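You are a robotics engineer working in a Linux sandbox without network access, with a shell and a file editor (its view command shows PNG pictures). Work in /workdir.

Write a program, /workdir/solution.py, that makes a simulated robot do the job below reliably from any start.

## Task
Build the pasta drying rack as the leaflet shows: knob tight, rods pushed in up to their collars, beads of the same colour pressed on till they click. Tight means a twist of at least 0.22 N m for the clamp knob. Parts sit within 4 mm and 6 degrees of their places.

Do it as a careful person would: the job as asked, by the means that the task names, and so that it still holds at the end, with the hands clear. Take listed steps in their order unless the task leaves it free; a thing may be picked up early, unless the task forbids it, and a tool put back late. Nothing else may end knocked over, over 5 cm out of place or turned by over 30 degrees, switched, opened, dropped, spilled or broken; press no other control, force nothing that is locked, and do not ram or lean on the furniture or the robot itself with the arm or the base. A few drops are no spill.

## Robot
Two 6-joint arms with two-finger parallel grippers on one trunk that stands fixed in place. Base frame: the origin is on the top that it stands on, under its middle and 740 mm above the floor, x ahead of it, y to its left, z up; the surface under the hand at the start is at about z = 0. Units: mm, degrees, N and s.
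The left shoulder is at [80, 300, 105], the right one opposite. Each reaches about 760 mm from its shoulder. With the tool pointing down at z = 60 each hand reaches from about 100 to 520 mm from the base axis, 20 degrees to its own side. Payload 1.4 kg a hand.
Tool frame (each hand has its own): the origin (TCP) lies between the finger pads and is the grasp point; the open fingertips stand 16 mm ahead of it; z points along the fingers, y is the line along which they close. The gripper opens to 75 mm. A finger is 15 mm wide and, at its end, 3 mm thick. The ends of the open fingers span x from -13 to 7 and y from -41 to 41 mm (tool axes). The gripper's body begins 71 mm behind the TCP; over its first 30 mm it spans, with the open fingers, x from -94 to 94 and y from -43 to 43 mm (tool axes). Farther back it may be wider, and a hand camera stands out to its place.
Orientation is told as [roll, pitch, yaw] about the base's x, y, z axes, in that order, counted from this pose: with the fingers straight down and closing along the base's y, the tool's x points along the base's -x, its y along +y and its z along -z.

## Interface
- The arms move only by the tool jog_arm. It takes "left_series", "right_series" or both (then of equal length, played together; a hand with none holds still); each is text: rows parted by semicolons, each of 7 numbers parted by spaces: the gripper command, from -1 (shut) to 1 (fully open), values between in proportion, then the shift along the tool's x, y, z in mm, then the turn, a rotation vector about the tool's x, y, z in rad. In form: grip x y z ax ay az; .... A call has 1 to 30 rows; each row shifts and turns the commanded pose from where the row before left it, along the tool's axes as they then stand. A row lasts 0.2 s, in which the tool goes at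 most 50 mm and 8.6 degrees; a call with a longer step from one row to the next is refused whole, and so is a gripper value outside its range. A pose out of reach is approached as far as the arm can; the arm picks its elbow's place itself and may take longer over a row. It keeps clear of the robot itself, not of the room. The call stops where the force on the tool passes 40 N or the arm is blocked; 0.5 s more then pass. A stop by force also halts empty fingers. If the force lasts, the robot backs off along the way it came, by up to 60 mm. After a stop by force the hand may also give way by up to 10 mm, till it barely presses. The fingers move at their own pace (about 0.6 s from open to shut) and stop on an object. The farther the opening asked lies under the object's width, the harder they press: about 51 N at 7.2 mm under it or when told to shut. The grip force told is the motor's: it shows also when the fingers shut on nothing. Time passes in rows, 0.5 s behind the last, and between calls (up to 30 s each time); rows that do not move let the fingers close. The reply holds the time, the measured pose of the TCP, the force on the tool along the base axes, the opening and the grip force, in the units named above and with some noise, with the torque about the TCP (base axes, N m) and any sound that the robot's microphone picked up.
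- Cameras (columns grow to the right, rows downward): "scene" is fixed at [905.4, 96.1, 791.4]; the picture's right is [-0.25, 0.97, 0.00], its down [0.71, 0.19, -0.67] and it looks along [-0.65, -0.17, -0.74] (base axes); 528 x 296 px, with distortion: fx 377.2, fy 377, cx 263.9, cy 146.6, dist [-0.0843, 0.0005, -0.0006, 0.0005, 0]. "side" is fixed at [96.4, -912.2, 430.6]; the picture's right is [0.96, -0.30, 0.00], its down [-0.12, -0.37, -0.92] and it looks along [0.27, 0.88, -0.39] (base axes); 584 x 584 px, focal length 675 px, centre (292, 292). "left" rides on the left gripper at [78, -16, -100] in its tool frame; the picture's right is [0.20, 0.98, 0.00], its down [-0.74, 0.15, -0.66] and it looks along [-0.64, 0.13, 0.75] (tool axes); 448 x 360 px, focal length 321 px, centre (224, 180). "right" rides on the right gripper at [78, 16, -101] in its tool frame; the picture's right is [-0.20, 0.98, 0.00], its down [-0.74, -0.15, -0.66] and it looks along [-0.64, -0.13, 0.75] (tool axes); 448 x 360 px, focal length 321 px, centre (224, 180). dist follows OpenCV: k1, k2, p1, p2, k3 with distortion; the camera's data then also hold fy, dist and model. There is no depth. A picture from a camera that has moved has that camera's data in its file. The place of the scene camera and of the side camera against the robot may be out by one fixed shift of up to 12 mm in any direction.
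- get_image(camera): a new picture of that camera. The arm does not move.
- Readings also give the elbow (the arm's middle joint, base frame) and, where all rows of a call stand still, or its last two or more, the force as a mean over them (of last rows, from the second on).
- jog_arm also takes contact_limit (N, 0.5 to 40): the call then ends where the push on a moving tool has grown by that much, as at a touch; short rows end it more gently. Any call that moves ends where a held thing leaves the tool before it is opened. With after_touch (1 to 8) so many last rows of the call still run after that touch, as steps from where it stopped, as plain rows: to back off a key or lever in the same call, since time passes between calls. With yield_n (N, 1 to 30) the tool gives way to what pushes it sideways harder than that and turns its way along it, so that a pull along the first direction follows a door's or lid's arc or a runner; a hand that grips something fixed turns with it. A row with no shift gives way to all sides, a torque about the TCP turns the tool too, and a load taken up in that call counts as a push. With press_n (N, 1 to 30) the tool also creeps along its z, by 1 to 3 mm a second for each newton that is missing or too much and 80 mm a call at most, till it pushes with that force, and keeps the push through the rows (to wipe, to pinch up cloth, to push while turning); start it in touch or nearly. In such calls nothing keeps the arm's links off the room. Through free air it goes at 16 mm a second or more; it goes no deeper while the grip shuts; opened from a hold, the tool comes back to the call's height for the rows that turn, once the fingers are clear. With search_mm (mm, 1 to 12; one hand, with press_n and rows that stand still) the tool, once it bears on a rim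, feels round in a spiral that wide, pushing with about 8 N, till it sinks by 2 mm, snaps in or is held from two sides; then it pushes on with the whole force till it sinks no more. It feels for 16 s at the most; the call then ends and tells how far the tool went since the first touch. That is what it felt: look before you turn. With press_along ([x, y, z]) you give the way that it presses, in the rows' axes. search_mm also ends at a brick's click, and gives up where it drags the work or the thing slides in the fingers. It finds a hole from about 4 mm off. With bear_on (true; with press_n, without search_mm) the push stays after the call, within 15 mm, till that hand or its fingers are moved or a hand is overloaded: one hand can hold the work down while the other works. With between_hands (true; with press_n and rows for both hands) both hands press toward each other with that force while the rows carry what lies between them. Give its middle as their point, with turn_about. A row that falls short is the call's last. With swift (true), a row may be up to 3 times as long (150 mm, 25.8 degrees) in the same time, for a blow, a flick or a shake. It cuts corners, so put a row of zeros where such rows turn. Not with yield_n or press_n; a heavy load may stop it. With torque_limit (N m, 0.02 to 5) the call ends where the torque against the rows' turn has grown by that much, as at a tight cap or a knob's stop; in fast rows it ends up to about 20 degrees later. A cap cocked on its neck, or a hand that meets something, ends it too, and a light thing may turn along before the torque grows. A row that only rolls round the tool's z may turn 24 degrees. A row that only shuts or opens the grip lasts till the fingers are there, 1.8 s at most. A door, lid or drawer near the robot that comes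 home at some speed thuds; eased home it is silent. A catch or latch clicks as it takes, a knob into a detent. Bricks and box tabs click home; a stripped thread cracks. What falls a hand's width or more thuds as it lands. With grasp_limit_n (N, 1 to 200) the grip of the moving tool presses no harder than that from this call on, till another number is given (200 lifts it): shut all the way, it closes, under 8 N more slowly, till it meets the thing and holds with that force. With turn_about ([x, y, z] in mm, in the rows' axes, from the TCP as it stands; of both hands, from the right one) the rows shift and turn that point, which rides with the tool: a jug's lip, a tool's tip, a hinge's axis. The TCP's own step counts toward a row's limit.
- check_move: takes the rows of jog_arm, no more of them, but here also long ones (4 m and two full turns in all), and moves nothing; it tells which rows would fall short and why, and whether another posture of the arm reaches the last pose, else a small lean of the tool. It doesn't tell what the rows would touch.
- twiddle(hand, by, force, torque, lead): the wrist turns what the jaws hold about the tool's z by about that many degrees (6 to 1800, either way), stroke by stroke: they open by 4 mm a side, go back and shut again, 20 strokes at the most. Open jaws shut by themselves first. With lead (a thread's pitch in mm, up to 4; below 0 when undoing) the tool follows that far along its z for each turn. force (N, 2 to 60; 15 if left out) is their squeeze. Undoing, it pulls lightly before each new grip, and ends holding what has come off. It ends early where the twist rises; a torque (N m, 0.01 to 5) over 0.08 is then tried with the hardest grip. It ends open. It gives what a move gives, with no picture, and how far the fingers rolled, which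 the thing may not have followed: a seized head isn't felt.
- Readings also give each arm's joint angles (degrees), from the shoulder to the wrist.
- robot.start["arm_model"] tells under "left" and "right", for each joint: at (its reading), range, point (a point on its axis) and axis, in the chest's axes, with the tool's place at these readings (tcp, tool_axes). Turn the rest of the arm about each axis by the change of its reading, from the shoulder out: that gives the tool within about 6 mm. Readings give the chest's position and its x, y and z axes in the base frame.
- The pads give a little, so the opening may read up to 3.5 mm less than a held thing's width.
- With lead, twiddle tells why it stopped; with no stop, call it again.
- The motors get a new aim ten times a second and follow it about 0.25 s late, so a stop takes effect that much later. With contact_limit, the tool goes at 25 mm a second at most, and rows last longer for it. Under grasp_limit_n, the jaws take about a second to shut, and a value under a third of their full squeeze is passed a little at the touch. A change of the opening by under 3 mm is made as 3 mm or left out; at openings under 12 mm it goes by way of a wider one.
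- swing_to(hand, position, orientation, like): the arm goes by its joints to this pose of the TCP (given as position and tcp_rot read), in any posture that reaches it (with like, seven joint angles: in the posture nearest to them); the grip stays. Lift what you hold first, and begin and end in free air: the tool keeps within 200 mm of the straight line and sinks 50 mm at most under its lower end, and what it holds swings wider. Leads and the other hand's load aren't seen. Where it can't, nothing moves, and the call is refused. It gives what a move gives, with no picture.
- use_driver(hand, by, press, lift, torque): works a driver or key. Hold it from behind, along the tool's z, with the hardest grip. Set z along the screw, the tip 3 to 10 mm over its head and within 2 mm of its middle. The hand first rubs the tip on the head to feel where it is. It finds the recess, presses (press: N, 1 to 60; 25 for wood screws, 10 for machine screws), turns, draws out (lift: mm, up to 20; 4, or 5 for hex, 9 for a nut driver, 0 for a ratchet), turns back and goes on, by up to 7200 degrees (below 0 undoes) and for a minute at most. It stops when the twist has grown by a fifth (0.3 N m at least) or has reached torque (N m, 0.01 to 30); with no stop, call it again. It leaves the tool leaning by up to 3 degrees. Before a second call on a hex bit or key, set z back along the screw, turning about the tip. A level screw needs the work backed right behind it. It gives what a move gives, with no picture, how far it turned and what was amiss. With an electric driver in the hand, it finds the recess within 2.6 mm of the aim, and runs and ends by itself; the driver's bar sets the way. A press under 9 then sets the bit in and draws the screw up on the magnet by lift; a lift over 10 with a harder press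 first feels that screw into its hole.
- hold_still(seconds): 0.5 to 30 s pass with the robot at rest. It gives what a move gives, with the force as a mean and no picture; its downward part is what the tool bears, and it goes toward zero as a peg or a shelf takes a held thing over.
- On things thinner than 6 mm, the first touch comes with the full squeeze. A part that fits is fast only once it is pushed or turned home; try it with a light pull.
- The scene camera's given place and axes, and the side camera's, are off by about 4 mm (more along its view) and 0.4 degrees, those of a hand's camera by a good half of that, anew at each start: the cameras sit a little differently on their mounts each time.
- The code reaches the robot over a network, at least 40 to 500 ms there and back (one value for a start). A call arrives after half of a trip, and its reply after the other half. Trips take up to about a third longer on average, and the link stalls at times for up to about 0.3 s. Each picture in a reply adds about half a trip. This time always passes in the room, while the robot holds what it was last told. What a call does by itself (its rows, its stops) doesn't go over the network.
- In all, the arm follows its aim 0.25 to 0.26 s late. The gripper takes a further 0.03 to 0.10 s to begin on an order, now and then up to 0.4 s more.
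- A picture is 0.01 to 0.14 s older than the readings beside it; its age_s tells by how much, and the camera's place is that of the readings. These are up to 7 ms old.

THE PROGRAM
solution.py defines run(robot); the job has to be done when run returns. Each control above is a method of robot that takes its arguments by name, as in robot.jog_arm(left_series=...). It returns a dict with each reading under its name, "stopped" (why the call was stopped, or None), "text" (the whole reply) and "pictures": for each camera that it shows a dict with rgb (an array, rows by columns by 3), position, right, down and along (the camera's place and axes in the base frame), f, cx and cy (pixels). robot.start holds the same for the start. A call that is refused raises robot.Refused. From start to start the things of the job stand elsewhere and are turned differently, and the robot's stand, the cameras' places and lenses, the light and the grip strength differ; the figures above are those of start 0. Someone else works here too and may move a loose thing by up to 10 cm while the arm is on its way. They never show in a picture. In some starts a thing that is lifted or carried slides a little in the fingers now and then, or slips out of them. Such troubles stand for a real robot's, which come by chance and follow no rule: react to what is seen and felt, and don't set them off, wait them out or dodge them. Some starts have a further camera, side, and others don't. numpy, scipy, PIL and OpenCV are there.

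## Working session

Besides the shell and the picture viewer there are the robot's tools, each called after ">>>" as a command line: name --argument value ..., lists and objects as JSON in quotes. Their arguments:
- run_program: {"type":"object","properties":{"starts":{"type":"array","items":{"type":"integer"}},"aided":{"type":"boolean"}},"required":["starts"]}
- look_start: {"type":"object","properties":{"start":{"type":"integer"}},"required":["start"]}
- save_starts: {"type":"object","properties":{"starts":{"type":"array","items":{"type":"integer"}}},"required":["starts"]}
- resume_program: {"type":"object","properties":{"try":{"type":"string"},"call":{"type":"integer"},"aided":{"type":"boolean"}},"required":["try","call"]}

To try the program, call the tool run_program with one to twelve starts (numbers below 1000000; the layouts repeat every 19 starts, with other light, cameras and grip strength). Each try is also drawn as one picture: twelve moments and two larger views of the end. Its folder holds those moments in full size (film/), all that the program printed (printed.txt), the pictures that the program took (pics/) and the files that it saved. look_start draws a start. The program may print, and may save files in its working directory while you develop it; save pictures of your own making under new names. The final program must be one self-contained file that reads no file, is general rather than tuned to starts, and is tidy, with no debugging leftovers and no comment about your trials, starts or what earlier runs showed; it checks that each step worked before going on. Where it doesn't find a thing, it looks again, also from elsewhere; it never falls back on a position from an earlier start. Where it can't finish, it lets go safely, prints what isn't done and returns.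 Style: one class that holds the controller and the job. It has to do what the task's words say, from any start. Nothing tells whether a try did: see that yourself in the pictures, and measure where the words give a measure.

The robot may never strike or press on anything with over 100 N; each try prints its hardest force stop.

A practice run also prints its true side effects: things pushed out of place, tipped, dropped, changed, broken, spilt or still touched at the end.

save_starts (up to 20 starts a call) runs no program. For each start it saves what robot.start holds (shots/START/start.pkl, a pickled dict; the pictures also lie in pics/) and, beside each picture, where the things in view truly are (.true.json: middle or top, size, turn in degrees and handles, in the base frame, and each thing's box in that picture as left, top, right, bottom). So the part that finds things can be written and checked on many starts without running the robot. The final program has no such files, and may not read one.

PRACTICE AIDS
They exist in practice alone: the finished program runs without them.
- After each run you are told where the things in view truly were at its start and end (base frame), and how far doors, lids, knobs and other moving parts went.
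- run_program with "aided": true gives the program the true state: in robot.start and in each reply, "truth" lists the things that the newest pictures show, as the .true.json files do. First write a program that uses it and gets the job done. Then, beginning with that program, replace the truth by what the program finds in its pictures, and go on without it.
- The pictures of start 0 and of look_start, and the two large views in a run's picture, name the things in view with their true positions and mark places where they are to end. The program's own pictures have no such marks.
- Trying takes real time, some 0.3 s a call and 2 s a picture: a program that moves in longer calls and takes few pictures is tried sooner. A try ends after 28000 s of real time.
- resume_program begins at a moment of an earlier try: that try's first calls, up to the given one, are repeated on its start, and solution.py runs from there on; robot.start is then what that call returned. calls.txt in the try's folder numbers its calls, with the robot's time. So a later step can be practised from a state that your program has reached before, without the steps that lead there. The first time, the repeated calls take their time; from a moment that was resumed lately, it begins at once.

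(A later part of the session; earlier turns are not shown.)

```bash
cd /workdir && ls && wc -l src/*.py && cat src/a_geom.py
```

```text
__pycache__
cal5.pkl
cal5b.pkl
cr.py
dev.py
devh.py
dims.json
ex1.py
ex10.py
ex11.py
ex12.py
ex13.py
ex14.py
ex15.py
ex16.py
ex17.py
ex18.py
ex2.py
ex3.py
ex4.py
ex5.py
ex6.py
ex7.py
ex8.py
ex9.py
ex_head.py
fitdims.py
kin.py
lg.sh
lib.py
mk.sh
mock.py
mont.py
off.py
pics
runs
sh.py
shapes_dev.py
shots
solution.py
src
start0
sv.py
t1.py
t10.py
t11.py
t12.py
t13.py
t14.py
t15.py
t16.py
t17.py
t18.py
t19.py
t2.py
t20.py
t21.py
t22.py
t23.py
t24.py
t25.py
t26.py
t27.py
t28.py
t29.py
t3.py
t30.py
t31.py
t32.py
t4.py
t5.py
t5b.py
t6.py
t7.py
t8.py
t9.py
v
  323 src/a_geom.py
  179 src/b_vision.py
  192 src/c_parts.py
  119 src/d_arm.py
  276 src/e_see.py
  220 src/f_move.py
   93 src/g_find.py
  170 src/h_hands.py
  118 src/i_fit.py
  250 src/j_job.py
    4 src/z_run.py
 1944 total
"""Builds the pasta drying rack: post, beam, disc, knob, four rods and four beads."""
from functools import lru_cache
from itertools import groupby, product
from types import SimpleNamespace

import cv2
import numpy as np
from scipy.linalg import block_diag
from scipy.sparse.csgraph import dijkstra
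from scipy.spatial import ConvexHull
from scipy.spatial.transform import Rotation

X, Y, Z = np.eye(3)
TOOL_DOWN = np.diag([-1.0, 1.0, -1.0])
PAINTS = ("any", "tray", "wood", "brown", "dark", "paper", "red", "yellow", "green", "blue")


def need(condition, complaint):
    """Ends the present attempt at a step unless the condition holds."""
    if not condition:
        raise RuntimeError(complaint)


# ---------------------------------------------------------------- poses (4 x 4, mm)

def unit(v):
    v = np.asarray(v, float)
    return v / np.maximum(np.linalg.norm(v, axis=-1, keepdims=True), 1e-12)


def rot(vector):
    """Rotation matrix of a rotation vector in radians."""
    return cv2.Rodrigues(np.asarray(vector, float))[0]


def spin(axis, degrees):
    return rot(unit(axis) * np.radians(degrees))


def rotvec(R):
    if R.trace() < -0.9:
        return Rotation.from_matrix(R).as_rotvec()
    skew = np.array([R[2, 1] - R[1, 2], R[0, 2] - R[2, 0], R[1, 0] - R[0, 1]])
    return unit(skew) * np.arctan2(np.sqrt(skew @ skew), R.trace() - 1)


def angle(a, b):
    return np.degrees(np.arccos(np.clip(unit(a) @ unit(b), -1, 1)))


def wrap(degrees, period=360.0):
    return (degrees + period / 2) % period - period / 2


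def align(a, b):
    """The least rotation that takes direction a to direction b."""
    return spin(np.cross(a, b), angle(a, b))


def pose(p=(0, 0, 0), R=None):
    T = np.eye(4)
    T[:3, 3] = p
    if R is not None:
        T[:3, :3] = R
    return T


def flat(x, y, z, yaw):
    return pose((x, y, z), spin(Z, yaw))


def yaw_of(T):
    return np.degrees(np.arctan2(T[1, 0], T[0, 0]))


def inv(T):
    return pose(-T[:3, :3].T @ T[:3, 3], T[:3, :3].T)


def apply(T, points):
    return np.asarray(points, float) @ T[:3, :3].T + T[:3, 3]


def nudge(T, step):
    """T shifted and turned along its own axes."""
    return T @ pose(step[:3], rot(step[3:]))


def offset(A, B):
    """The step for which nudge(A, step) is B."""
    D = inv(A) @ B
    return np.r_[D[:3, 3], rotvec(D[:3, :3])]


def adjoint(T):
    """Turns a small step along T's own axes into the same motion told in the base frame."""
    A = block_diag(T[:3, :3], T[:3, :3])
    A[:3, 3:] = np.cross(T[:3, 3], T[:3, :3].T).T
    return A


def doubt(shift, turn):
    """Covariance of a step from its standard deviations in mm and in degrees."""
    return np.diag(np.r_[np.ones(3) * shift, np.radians(np.ones(3) * turn)] ** 2)


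def surprise(step, spread):
    return step @ np.linalg.solve(spread, step)


def size_of(step):
    """A step's length in mm and its turn in degrees."""
    return np.array([np.linalg.norm(step[:3]), np.degrees(np.linalg.norm(step[3:]))])


def shifted(T, v):
    return pose(v) @ T


def turned(T, R, pivot):
    """T turned by R about a point of the base frame."""
    return pose(pivot - R @ pivot, R) @ T


def blend(A, B, share):
    step = rotvec(A[:3, :3].T @ B[:3, :3]) * share
    return pose(A[:3, 3] + share * (B[:3, 3] - A[:3, 3]), A[:3, :3] @ rot(step))


def heading(yaw, lean, roll=0.0):
    """Tool axes with the fingers leaning from straight down toward the compass direction yaw."""
    return spin(Z, yaw) @ spin(Y, -lean) @ spin(X, roll) @ TOOL_DOWN


# ---------------------------------------------------------------- shapes

def new_shape(paint="any"):
    """Convex solids (as planes) with a cloud of their surface points, sharp edges and round surfaces."""
    return SimpleNamespace(solids=[], cloud=np.zeros((0, 3)), centre=np.zeros(3), radius=0.0,
                           paint=PAINTS.index(paint), edges=np.zeros((0, 17)), rounds=np.zeros((0, 10)))


def add_solid(shape, corners, spacing=5.0):
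    hull = ConvexHull(corners)
    shape.solids.append(np.unique(hull.equations.round(4), axis=0))
    points = [hull.points[hull.vertices]]
    for face, corner in product(range(len(hull.simplices)), range(3)):
        if hull.equations[face, :3] @ hull.equations[hull.neighbors[face, corner], :3] < 0.9999:
            a, b = hull.points[np.delete(hull.simplices[face], corner)]
            points.append(np.linspace(a, b, int(np.linalg.norm(b - a) / spacing) + 2))
    points = np.vstack(points)
    shape.cloud = np.vstack([shape.cloud, points[np.unique(points // (0.7 * spacing), axis=0, return_index=True)[1]]])
    shape.low, shape.high = shape.cloud.min(0), shape.cloud.max(0)
    shape.centre, shape.radius = (shape.low + shape.high) / 2, np.linalg.norm(shape.high - shape.low) / 2


def add_edge_points(shape, paint, *columns, soft=False):
    """Columns: point, tangent, the normals of the two faces, the side on which the paint lies.

    A soft edge shows only where it is the silhouette."""
    rows = np.hstack(np.broadcast_arrays(*columns))
    shape.edges = np.vstack([shape.edges, np.c_[rows, np.tile((PAINTS.index(paint), soft), (len(rows), 1))]])


def add_edge(shape, paint, a, b, face_a, face_b, inward):
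    a, b = np.asarray(a, float), np.asarray(b, float)
    length = np.linalg.norm(b - a)
    end = min(1.5 / length, 0.2)
    points = a + np.linspace(end, 1 - end, int(np.clip(length / 2, 3, 36)))[:, None] * (b - a)
    add_edge_points(shape, paint, points, unit(b - a), face_a, face_b, inward)


def add_outline(shape, paint, corners, normal, inside=True):
    """A mark or a hole on a flat face; the paint lies inside or outside of it."""
    corners = np.asarray(corners, float)
    for a, b in zip(corners, np.roll(corners, -1, axis=0)):
        across = unit(np.cross(normal, b - a))
        across *= np.sign(across @ (corners.mean(0) - a)) * (1 if inside else -1)
        add_edge(shape, paint, a, b, normal, normal, across)


def add_box(shape, paint, low, high, bottom=True):
    ends = np.array([low, high], float)
    add_solid(shape, grid(*ends.T))
    for k in range(3):
        i, j = (k + 1) % 3, (k + 2) % 3
        for si, sj in ((0, 0), (0, 1), (1, 0), (1, 1)):
            a, b = ends.copy()
            a[i] = b[i] = ends[si, i]
            a[j] = b[j] = ends[sj, j]
            faces = np.eye(3)[i] * (2 * si - 1), np.eye(3)[j] * (2 * sj - 1)
            if bottom or max(a[2], b[2]) > ends[0, 2]:
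                add_edge(shape, paint, a, b, *faces, -faces[0] - faces[1])


def ring(axis, count):
    u = unit(np.cross(axis, X if abs(axis[0]) < 0.9 else Y))
    turn = np.linspace(0, 2 * np.pi, count, endpoint=False)[:, None]
    return np.cos(turn) * u + np.sin(turn) * np.cross(axis, u)


def add_circle(shape, paint, centre, axis, radius, inside=True):
    """A round mark or hole on a flat face whose normal is the axis."""
    out = ring(axis, int(np.clip(4 * radius, 14, 48)))
    add_edge_points(shape, paint, centre + radius * out, np.cross(axis, out), axis, axis, -out if inside else out)


def add_lathe(shape, paint, axis, profile, rims=(), soft=()):
    """A convex turned body from (place on the axis, radius) pairs; rims lists its sharp corners, soft its round ones."""
    profile = np.asarray(profile, float)
    add_solid(shape, np.vstack([z * axis + r * ring(axis, 12) for z, r in profile]))
    steps = np.diff(profile, axis=0)
    normals = np.vstack([(0, -1), unit(np.c_[steps[:, 0], -steps[:, 1]]), (0, 1)])
    for start, step, normal in zip(profile, steps, normals[1:]):
        count = int(np.clip(np.hypot(*step) / 1.5, 1, 40))
        for z, r in start + (np.arange(count)[:, None] + 0.5) / count * step:
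            shape.rounds = np.vstack([shape.rounds, np.r_[z * axis, axis, r, normal, PAINTS.index(paint)]])
    for i in (*rims, *soft):
        z, r = profile[i]
        out = ring(axis, int(np.clip(4 * r, 14, 60)))
        faces = [nr * out + nz * axis for nr, nz in normals[i:i + 2]]
        add_edge_points(shape, paint, z * axis + r * out, np.cross(axis, out), *faces, -faces[0] - faces[1],
                        soft=i in soft)


def grid(xs, ys, zs):
    return np.stack(np.meshgrid(xs, ys, zs, indexing="ij"), -1).reshape(-1, 3).astype(float)


def rectangle(half_x, half_y, z):
    return grid([-half_x, half_x], [-half_y, half_y], z)[[0, 1, 3, 2]]


def visible_edges(shape, eye):
    """Points on the edges that face the eye, the directions out of their paint, and the paints."""
    E = shape.edges
    sight = unit(eye - E[:, :3])
    across = np.cross(E[:, 3:6], sight)
    across *= -np.sign((across * E[:, 12:15]).sum(1, keepdims=True) + 1e-9)
    marks = (E[:, 6:9] == E[:, 9:12]).all(1)
    facing = np.array([(sight * E[:, 6:9]).sum(1), (sight * E[:, 9:12]).sum(1)])
    keep = np.where(E[:, 16], facing.prod(0) < 0, facing.max(0) > np.where(marks, 0.3, 0.1))
    keep &= np.linalg.norm(across, axis=1) > 0.15
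    rows = [np.c_[E[keep, :3], unit(across[keep]), E[keep, 15]]]
    S = shape.rounds
    sight, axis = eye - S[:, :3], S[:, 3:6]
    height = (sight * axis).sum(1)
    side = sight - height[:, None] * axis
    cosine = (S[:, 6] - S[:, 8] * height / S[:, 7]) / np.maximum(np.linalg.norm(side, axis=1), 1e-6)
    keep = np.abs(cosine) < 0.97
    S, axis, side, cosine = S[keep], axis[keep], unit(side[keep]), cosine[keep, None]
    for sign in (1, -1):
        out = cosine * side + sign * np.sqrt(1 - cosine ** 2) * np.cross(axis, side)
        rows.append(np.c_[S[:, :3] + S[:, 6:7] * out, S[:, 7:8] * out + S[:, 8:9] * axis, S[:, 9]])
    rows = np.vstack(rows)
    return rows[:, :3], rows[:, 3:6], rows[:, 6].astype(int)


def hidden(eye, points, blockers):
    """Which points lie behind one of the blockers, given as (shape, pose, margin)."""
    result = np.zeros(len(points), bool)
    for shape, T, margin in blockers:
        start, rays = apply(inv(T), eye), (points - eye) @ T[:3, :3]
        share = np.clip(rays @ (shape.centre - start) / (rays * rays).sum(1), 0, 1)[:, None]
        if not (np.linalg.norm(start + share * rays - shape.centre, axis=1) < shape.radius + 2).any():
            continue
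        for planes in shape.solids:
            height = planes[:, :3] @ start + planes[:, 3] - margin
            slope = rays @ planes[:, :3].T
            slope[np.abs(slope) < 1e-9] = 1e-9
            cross = -height / slope
            enter = np.maximum(np.where(slope < 0, cross, 0).max(1), 0)
            leave = np.minimum(np.where(slope > 0, cross, 1).min(1), 1)
            result |= enter < leave
    return result


def gap_between(first, second, limit):
    """About how far two bodies, given as (shape, pose), are apart, as far as that is under the limit."""
    centres = [apply(T, shape.centre) for shape, T in (first, second)]
    if np.linalg.norm(centres[0] - centres[1]) > first[0].radius + second[0].radius + limit:
        return limit
    for (shape, T), (other, U) in ((first, second), (second, first)):
        points = apply(inv(T) @ U, other.cloud)
        points = points[((points > shape.low - max(limit, 0)) & (points < shape.high + max(limit, 0))).all(1)]
        if len(points):
            limit = min(limit, *((points @ planes[:, :3].T + planes[:, 3]).max(1).min() for planes in shape.solids))
    return limit


# ---------------------------------------------------------------- pictures

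def project(view, points):
    local = apply(inv(view.T), points)
    depth = np.maximum(local[..., 2:], 1e-3)
    return local[..., :2] / depth * view.f + view.centre


def in_frame(view, pixels, border=2):
    height, width = view.rgb.shape[:2]
    return ((pixels >= border) & (pixels <= (width - 1 - border, height - 1 - border))).all(-1)


def ray(view, pixel):
    pixel = np.asarray(pixel, float)
    local = np.concatenate([(pixel - view.centre) / view.f, np.ones(pixel.shape[:-1] + (1,))], axis=-1)
    return unit(local @ view.T[:3, :3].T)


def on_level(view, pixel, z):
    """Where the sight line of a pixel meets the level z."""
    sight = ray(view, pixel)
    return view.T[:3, 3] + sight * (z - view.T[2, 3]) / np.minimum(sight[..., 2:], -1e-3)


def sample(image, pixels):
    """Interpolated values of an image at an array of pixel places."""
    places = np.clip(pixels, -9, 9999).astype(np.float32).reshape(-1, 1, 2)
    parts = [cv2.remap(image, places[i:i + 30000], None, cv2.INTER_LINEAR, borderMode=cv2.BORDER_REPLICATE)
             for i in range(0, len(places), 30000)]
    values = np.concatenate(parts) if parts else np.zeros(0, np.float32)
    return values.reshape(pixels.shape[:-1] + image.shape[2:])
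```

```bash
cd /workdir && cat src/b_vision.py src/c_parts.py
```

```text
def ramp(value, low, high):
    return np.clip((value - low) / (high - low), 0, 1)


def paint_maps(rgb):
    """For each paint, how well each pixel agrees with it (0 to 1)."""
    smooth = cv2.GaussianBlur(rgb.astype(np.float32), (0, 0), 0.8)
    level = np.log(smooth + 6)
    warm, gold = level[..., 0] - level[..., 1], level[..., 1] - level[..., 2]
    bright = smooth.max(2)
    washed = ramp(bright, 235, 252)
    maps = {
        "any": np.ones_like(warm),
        "tray": ramp(warm - 0.1 * gold, 0.02, -0.06) * ramp(warm, -0.36, -0.26) * ramp(gold, 0.2, 0.32)
        * ramp(gold, 1.15, 0.95),
        "wood": ramp(gold + 0.25 * washed, 0.5, 0.6) * ramp(gold - 1.5 * warm, 0.05, 0.17) * ramp(bright, 35, 60)
        * ramp(warm + 0.2 * washed, 0.14, 0.22) * ramp(gold - 2 * warm - 0.15 * washed, 0.5, 0.35),
        "brown": ramp(warm, 0.32, 0.42) * ramp(gold - 0.75 * warm, -0.1, 0.1),
        "dark": ramp(bright, 150, 90) * ramp(warm, -0.04, 0.04) * ramp(warm, 0.34, 0.24) * ramp(gold, 0.62, 0.48),
        "paper": ramp(bright, 70, 110) * ramp(warm, -0.06, 0.0) * ramp(warm + gold, 0.62, 0.48) * ramp(gold, 0.0, 0.08),
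        "red": ramp(warm, 0.35, 0.55) * ramp(gold - 0.75 * warm, 0.1, -0.05),
        "yellow": ramp(gold - 2 * warm, 0.35, 0.55) * ramp(warm, -0.06, 0.02) * ramp(gold, 0.55, 0.7)
        * ramp(bright, 50, 90),
        "green": ramp(warm - 0.5 * gold, -0.44, -0.6) * ramp(warm, -0.08, -0.18),
        "blue": ramp(gold + warm, 0.2, -0.05),
    }
    return np.stack([maps[name] for name in PAINTS], -1).astype(np.float32)


def new_view(picture):
    """A picture without its lens's distortion, with the camera's given pose and the paint maps."""
    rgb, centre = np.asarray(picture["rgb"]), np.array([picture["cx"], picture["cy"]]) - 0.5
    if picture.get("dist") is not None:
        lens = np.array([[picture["f"], 0, centre[0]], [0, picture["f"], centre[1]], [0, 0, 1]])
        rgb = cv2.undistort(rgb, lens, np.asarray(picture["dist"], float))
    axes = Rotation.from_matrix(np.array([picture["right"], picture["down"], picture["along"]]).T).as_matrix()
    smooth = cv2.GaussianBlur(rgb.astype(np.float32), (0, 0), 0.6)
    return SimpleNamespace(T=pose(picture["position"], axes), f=picture["f"], centre=centre, rgb=rgb, smooth=smooth,
                           coarse=np.log(cv2.GaussianBlur(smooth, (0, 0), 1.0) + 30), paints=paint_maps(rgb))


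def patched(shots):
    """One picture from (picture, bodies) pairs of a fixed camera, each pixel from where the bodies are farthest."""
    view, rooms = new_view(shots[0][0]), []
    for _, bodies in shots:
        free = np.ones(view.rgb.shape[:2], np.uint8)
        for shape, T in bodies:
            corners = np.clip(project(view, apply(T, shape.cloud)), -5000, 5000).astype(np.int32)
            cv2.fillConvexPoly(free, cv2.convexHull(corners), 0)
        rooms.append(cv2.distanceTransform(free, cv2.DIST_L2, 3) - cv2.distanceTransform(1 - free, cv2.DIST_L2, 3))
    choice = np.argmax(rooms, axis=0)[None, ..., None]
    return dict(shots[0][0], rgb=np.take_along_axis(np.array([shot[0]["rgb"] for shot in shots]), choice, 0)[0])


def paint_at(view, pixels, paints):
    """Agreement of the pixels (one row of them for each entry of paints) with those paints."""
    height, width = view.rgb.shape[:2]
    column = np.clip(np.rint(pixels[..., 0]), 0, width - 1).astype(int)
    row = np.clip(np.rint(pixels[..., 1]), 0, height - 1).astype(int)
    return view.paints[row, column, paints.reshape((-1,) + (1,) * (pixels.ndim - 2))]


def outline(view, shape, T, blockers):
    """The shape's edge points that the view should show; borders are those at which their paint ends."""
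    eye = view.T[:3, 3]
    points, outs, paints = visible_edges(shape, apply(inv(T), eye))
    world = apply(T, points)
    pixels = project(view, world)
    keep = in_frame(view, pixels, 4) & ((world - eye) @ view.T[:3, 2] > 20)
    keep[keep] = ~hidden(eye, world[keep], [(shape, T, -0.3), *blockers])
    world, outs = world[keep], outs[keep] @ T[:3, :3].T
    beyond = 2 * (world + 2 * outs) - eye
    alike = [(shape, T, 0), *(body for body in blockers if body[0].paint == shape.paint)]
    borders = (paints[keep] > 0) & ((paints[keep] != shape.paint) | ~hidden(eye, beyond, alike))
    return SimpleNamespace(points=points[keep], pixels=pixels[keep], normals=unit((outs @ view.T[:3, :3])[:, :2]),
                           outs=outs, paints=paints[keep], borders=borders, share=keep.sum() / max(len(keep), 1))


def edge_profiles(view, edges, reach):
    """For the places along each edge point's normal: their worth with and nearly without the paint, and offsets."""
    steps = np.arange(-reach - 2, reach + 3)
    line = edges.pixels[:, None] + steps[:, None] * edges.normals[:, None]
    along = edges.normals[:, None, ::-1] * (1.2, -1.2)
    colour = sum(sample(view.smooth, line + k * along) for k in (-1, 0, 1)) / 3
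    slope = np.linalg.norm(colour[:, 2:] - colour[:, :-2], axis=2)
    before, middle, after = slope[:, :-2], slope[:, 1:-1], slope[:, 2:]
    peak = (middle >= before) & (middle > after)
    places = steps[2:-2] + np.where(peak, 0.5 * (after - before) / np.maximum(2 * middle - before - after, 1e-3), 0)
    contrast = middle / (colour[:, 2:-2].mean(2) + 30)
    own = paint_at(view, line[:, 2:-2] - 2 * edges.normals[:, None], edges.paints)
    own *= 1 - edges.borders[:, None] * paint_at(view, line[:, 2:-2] + 2.5 * edges.normals[:, None], edges.paints)
    strength = peak * ramp(contrast, 0.05, 0.2) * in_frame(view, line[:, 2:-2])
    return strength * (0.35 + 0.65 * own), strength * (0.75 + 0.25 * own), places


def edge_slopes(view, T, edges):
    """How far each edge point moves along its normal, in pixels, for a nudge of the shape."""
    in_view = inv(view.T) @ T
    local = apply(in_view, edges.points)
    n, depth = edges.normals, local[:, 2:]
    push = np.c_[n, -(n * local[:, :2]).sum(1, keepdims=True) / depth] * view.f / depth @ in_view[:3, :3]
    return np.c_[push, np.cross(edges.points, push)]


def fit_edges(view, shape, start, expected, spread, blockers, reach=8):
    """Fits a shape to the picture's edges, from start on, held to expected by the covariance spread."""
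    T, firmness = start, np.linalg.inv(spread + np.diag([1e-4] * 3 + [1e-8] * 3))
    for reach in (reach, max(reach // 2, 3), 3, 2):
        edges = outline(view, shape, T, blockers)
        if len(edges.points) < 10:
            return None
        worth, strength, places = edge_profiles(view, edges, reach + 1)
        slopes, pull = edge_slopes(view, T, edges), offset(T, expected)
        rows, step = np.arange(len(worth)), np.zeros(6)
        for width in np.geomspace(reach * 0.6, max(reach * 0.2, 0.6), 5):
            miss = places - (slopes @ step)[:, None]
            votes = worth / (1 + (miss / width) ** 2) ** 2
            best = votes.argmax(1)
            weight = votes[rows, best] / (0.6 + width) ** 2
            information = slopes.T @ (slopes * weight[:, None])
            step = np.linalg.solve(information + firmness, slopes.T @ (weight * places[rows, best]) + firmness @ pull)
        T = nudge(T, step)
    support = (strength * np.exp(-(miss / 1.3) ** 2)).max(1)
    colours = paint_at(view, edges.pixels - 2 * edges.normals, edges.paints)[edges.paints >= PAINTS.index("red")]
    return SimpleNamespace(T=T, information=information, match=support.mean(), count=len(support), edges=edges,
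                           support=support, colours=colours)


def sight_doubt(view, fit):
    """How wrong a fit's distance may be, since blur and rounded edges change a thing's size in the picture."""
    sight = apply(inv(fit.T), view.T[:3, 3]) - fit.edges.points.mean(0)
    sight = np.r_[sight * 0.6 / np.ptp(fit.edges.pixels, axis=0).mean(), 0, 0, 0]
    return np.outer(sight, sight)


def border_score(view, inner, outer, paints):
    """For points just inside and outside of a border: how well the picture shows the paint ending there."""
    inner, outer = project(view, inner), project(view, outer)
    seen = in_frame(view, inner) & in_frame(view, outer)
    contrast = ramp(np.linalg.norm(sample(view.coarse, inner) - sample(view.coarse, outer), axis=-1), 0.08, 0.3)
    return (seen * (0.3 * contrast + 0.7 * (paint_at(view, inner, paints) - paint_at(view, outer, paints)))).sum(0)


def border_points(view, shape, T, count):
    """Some points on a shape's borders, whether in the picture or not, their ways outward and their paints."""
    wide = SimpleNamespace(T=pose(view.T[:3, 3], align(Z, T[:3, 3] - view.T[:3, 3])), f=0.1, centre=view.centre,
                           rgb=view.rgb)
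    edges = outline(wide, shape, T, [])
    rows = np.flatnonzero(edges.borders)
    if len(rows):
        shares = np.cumsum(np.bincount(edges.paints[rows])[edges.paints[rows]] ** -0.6)
        rows = rows[np.searchsorted(shares, np.linspace(0, shares[-1], count))]
    return apply(T, edges.points[rows]), edges.outs[rows], edges.paints[rows]


def search_places(view, shape, rests, centre, reach, step, count=5):
    """The likeliest poses of a shape that lies as one of the rests, shifted to within reach of centre."""
    cells = int(np.ceil(reach / 80))
    middles = (np.arange(cells) - (cells - 1) / 2) * 2 * reach / cells
    shifts, found = grid(*[np.arange(-reach / cells, reach / cells + 1, step)] * 2, 0), []
    for middle, rest in product(grid(centre[0] + middles, centre[1] + middles, 0), rests):
        points, outs, paints = border_points(view, shape, shifted(rest, middle), 60)
        points, outs = points[:, None] + shifts, 0.7 * step * outs[:, None]
        score = border_score(view, points - outs, points + outs, paints) / 60
        found.append((score.max(), shifted(rest, middle + shifts[score.argmax()])))
    return sorted(found, key=lambda entry: -entry[0])[:count]


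def search_tilt(views, bodies):
    """The turn of a camera, the same in all of its views, by which they agree best with the known bodies."""
    turns = Rotation.from_rotvec(np.radians(grid(*[np.arange(-9, 9.1, 0.75)] * 2, np.arange(-7.5, 8, 1.5))))
    score = 0
    for view, (shape, T) in product(views, bodies):
        points, outs, paints = border_points(view, shape, T, 50)
        ends = [np.einsum("kji,nj->nki", turns.as_matrix(), apply(inv(view.T), points + side * outs))
                for side in (-6, 6)]
        score = score + border_score(view, *(apply(view.T, end) for end in ends), paints)
    return turns[score.argmax()].as_matrix()


# ---------------------------------------------------------------- the parts (sizes in mm)

HOLES = {"red": -88.0, "yellow": -42.0, "green": 42.0, "blue": 88.0}
BASE_TOP, TRAY_TOP, HOLDER_TOP = 30.0, 16.0, 8.0
POST_FOOT, POST_SHOULDER, POST_NECK, POST_TOP = 22.0, 130.3, 155.0, 181.0
BEAM_HALF = np.array([108.0, 15.0, 13.0])
DISC_TOP, KNOB_TOP = 12.0, 30.0
ROD_TIP, COLLAR_FACE = 120.0, -15.0


def base_shape():
    shape = new_shape("wood")
    add_box(shape, "wood", (-95, -75, 3), (95, 75, BASE_TOP))
    add_outline(shape, "wood", rectangle(14.2, 9.2, BASE_TOP), Z, inside=False)
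    return shape


def tray_shape():
    shape = new_shape("tray")
    add_box(shape, "tray", (-120, -120, 0), (120, 120, TRAY_TOP))
    return shape


def holder_shape():
    shape = new_shape("tray")
    add_box(shape, "tray", (-100, -140, 0), (100, 140, HOLDER_TOP))
    for y in (-75, 75):
        add_box(shape, "tray", (-95, y - 4.8, HOLDER_TOP), (95, y + 4.8, 24), bottom=False)
    return shape


def leaflet_shape():
    """The leaning sheet and its stand; the origin is the middle of the sheet's foot."""
    shape = new_shape("paper")
    sheet = np.array([(0, -210, 2), (0, 210, 2), (111, 210, 265), (111, -210, 265)], float)
    add_solid(shape, np.vstack([sheet, grid(193, [-210, 210], 0)]), 10)
    add_outline(shape, "paper", sheet, unit((-265, 0, 111)))
    return shape


def post_shape():
    shape = new_shape("brown")
    add_box(shape, "brown", (-13.4, -9, 0), (13.4, 9, POST_FOOT))
    add_box(shape, "brown", (-17.3, -12.7, POST_FOOT), (17.3, 12.7, POST_SHOULDER))
    add_box(shape, "brown", (-12.5, -7.9, POST_SHOULDER), (12.5, 7.9, POST_NECK), bottom=False)
    add_lathe(shape, "any", Z, [(POST_NECK, 3.6), (POST_TOP - 0.7, 3.6), (POST_TOP, 3)], [2])
    return shape


def beam_shape():
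    """x runs from the red hole to the blue one; the rings are on the -y side."""
    shape = new_shape("wood")
    side, top = BEAM_HALF[1:]
    add_box(shape, "wood", -BEAM_HALF, BEAM_HALF)
    add_outline(shape, "wood", rectangle(13.2, 8.2, top), Z, inside=False)
    for colour, x in HOLES.items():
        add_outline(shape, colour, [(x - 11, -12, top), (x + 11, -12, top), (x, 12, top)], Z)
        add_circle(shape, colour, np.array([x, -side, 0]), -Y, 11)
        add_circle(shape, "any", np.array([x, -side, 0]), -Y, 5.2)
        add_circle(shape, "wood", np.array([x, side, 0]), Y, 5.2, inside=False)
    return shape


def disc_shape():
    shape = new_shape("brown")
    add_lathe(shape, "brown", Z, [(0, 18.2), (DISC_TOP, 18.2)], [0, 1])
    add_circle(shape, "brown", DISC_TOP * Z, Z, 4.3, inside=False)
    return shape


def knob_shape():
    shape = new_shape("dark")
    add_lathe(shape, "dark", Z, [(0, 9.7), (16, 9.7)], [0])
    add_lathe(shape, "dark", Z, [(16, 14.9), (17.5, 16.2), (KNOB_TOP - 2, 16.2), (KNOB_TOP, 14.2)], soft=range(4))
    return shape


def rod_shape(colour):
    """y runs from the head to the tip."""
    shape = new_shape("wood")
    add_lathe(shape, "wood", Y, [(107.6, 3.7), (ROD_TIP - 1, 3.7), (ROD_TIP, 2.9)], [2])
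    add_lathe(shape, "wood", Y, [(COLLAR_FACE, 5), (107.6, 5)], [1])
    add_lathe(shape, "wood", Y, [(-97.7, 5), (-23, 5)])
    add_lathe(shape, colour, Y, [(-23, 9), (COLLAR_FACE, 9)], [0, 1])
    add_lathe(shape, colour, Y, [(-118.7, 6.3), (-113.1, 10.65), (-103.5, 10.65), (-97.7, 6)], soft=range(4))
    return shape


def bead_shape(colour):
    """The bore opens toward -y."""
    shape = new_shape(colour)
    add_lathe(shape, colour, Y, [(-10.8, 7.7), (-6.7, 10.7), (6.3, 10.7), (10.5, 7.4)], [0], [1, 2, 3])
    add_circle(shape, colour, -10.8 * Y, -Y, 4.5, inside=False)
    return shape


@lru_cache(maxsize=None)
def hand_shape(gap, camera=True):
    """The gripper in its tool frame."""
    shape = new_shape()
    levels = [(16, -5, 6.4, 2.6), (13, -10, 6.5, 3), (-13, -28, 7.4, 6.8), (-30, -40, 8, 13.2), (-48, -76, 9, 20),
              (-49, -94, 11, 22), (-62, -94, 11, 22)]
    for side in (1, -1):
        for part in (levels[:3], levels[2:4], levels[3:5], levels[5:]):
            add_solid(shape, np.vstack([grid([x0, x1], [side * gap / 2, side * (gap / 2 + thick)], z)
                                        for z, x0, x1, thick in part]))
    add_solid(shape, grid([-90, 8], [-45, 45], [-85, -56]), 8)
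    add_solid(shape, np.vstack([(-44, 0, z) + 33 * ring(Z, 8) for z in (-85, -190)]), 10)
    if camera:
        add_solid(shape, grid([62, 96], [-33, 33], [-118, -84]), 8)
        add_solid(shape, np.vstack([grid(62, [-22, 22], [-118, -100]), grid(-14, [-10, 10], [-150, -130])]), 10)
    return shape


def finger_outline():
    """The open fingers as their own camera sees them."""
    shape = new_shape()
    for side in (1, -1):
        points = np.array([(6.3, 40.1, 15.1), (7.3, 44.3, -13.1), (8.3, 54.5, -40), (-10.5, 37.9, 12),
                           (-39.8, 37.9, -30), (6.3, 37.9, 15.1)]) * (1, side, 1)
        for a, b, inward in ((0, 1, -side * Y), (1, 2, -side * Y), (3, 4, side * Y), (5, 0, -Z)):
            add_edge(shape, "any", points[a], points[b], X, X, inward)
    return shape


def tube_shape(a, b, radius):
    shape = new_shape()
    ball = np.vstack([ring(Z, 8), np.eye(3), -np.eye(3), unit(grid(*[[-1, 1]] * 3))]) * radius
    add_solid(shape, np.vstack([a + ball, b + ball]), 15)
    return shape


POINT = tube_shape(np.zeros(3), np.zeros(3), 1)


def grips(point, yaws, leans):
    return [pose(point, heading(yaw, lean)) for yaw in yaws for lean in leans]


def new_kind(hands, widths, opening, axes, sames, grasps, holds=(), play=PLAY):
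    """How a kind of part is handled.

    widths: its size between the jaws along each of its axes; opening: how much wider the jaws open for it;
    axes: those that the jaws square; sames: the turns about the first axis that leave it looking the same;
    grasps: the tool's poses on it for fitting it, best first; holds: further ones, for laying it down anew."""
    return SimpleNamespace(hands=hands, widths=np.array(widths), opening=opening, axes=axes, grasps=grasps,
                           holds=[*holds, *grasps], play=play, sames=[pose(R=spin(axes[0], turn)) for turn in sames])


def kind_of(name):
    return KINDS[name.split()[-1]]


def width_in(name, grasp):
    return np.linalg.norm(kind_of(name).widths * grasp[:3, 1])


def new_seat(parent, place, way, tip, depth, over, probes):
    """Where a part sits on its parent and the way by which it goes there.

    Its tip meets the parent a depth before the seat; it is clear of it farther off than over.
    It goes in by stages: the probes tell how deep each one ends."""
    return SimpleNamespace(parent=parent, local=pose(place), way=way, tip=np.array(tip), depth=depth, over=over,
                           probes=probes)


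APPROACH, LIFT, HOVER = 50.0, 30.0, 14.0
KNOB_TRAVEL, KNOB_PITCH = 7.0, 1.25
PLAY = doubt(0.4, (0.2, 0.2, 1))
KINDS = {
    "post": new_kind(("left", "right"), (34.6, 25.5, 0), 28, (Z, X), (0, 180),
                     grips((0, 0, 116), (0, 90), (25, 32, 40, 18)), play=doubt((0.4, 0.4, 0.2), (0.1, 0.1, 1))),
    "beam": new_kind(("left", "right"), (0, 30, 26), 26, (X, Z), (0,), grips((0, 0, 7), [0], (32, 38, 43, 25)),
                     grips((0, 0, 7), (0, 180), (0, 15))),
    "disc": new_kind(("left", "right"), (37, 37, 12), 19, (Z,), range(0, 360, 15), grips((-8, 0, 18.8), [0], (30, 38))),
    "knob": new_kind(("left", "right"), (32, 32, 30), 22, (Z,), range(0, 360, 15), grips((-4, 0, 25), [0], (35, 42, 28))),
    "rod": new_kind(("right",), (10, 0, 10), 20, (Y,), range(0, 360, 10), grips((0, -48, 1), [90], (30, 20, 10, 40, 0)),
                    play=doubt((0.3, 1.5, 0.3), 1)),
    "bead": new_kind(("left",), (20.5, 21, 20.5), 20, (Y,), range(0, 360, 10), grips((0, 6, 9), [-90], (30, 20, 10, 40))),
}
COLOURS = ("blue", "green", "yellow", "red")
SEATS = {
    "post": new_seat("base", (0, 0, 8), -Z, (0, 0, 0), 22, 22, (8, 22)),
    "beam": new_seat("post", (0, 0, 143), -Z, (0, 0, -13), 25, 51, (8, 25)),
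    "disc": new_seat("post", (0, 0, 156), -Z, (0, 0, 0), 25, 25, (8, 25)),
    "knob": new_seat("post", (0, 0, 168), -Z, (0, 0, 0), 13, 13, (8,)),
    **{colour + " rod": new_seat("beam", (HOLES[colour], 0, 0), Y, (0, ROD_TIP, 0), 135, 135, (12, 26, 80, 135))
       for colour in COLOURS},
    **{colour + " bead": new_seat(colour + " rod", (0, 119, 0), -Y, (0, -11, 0), 12, 25, (10,)) for colour in COLOURS},
}
```

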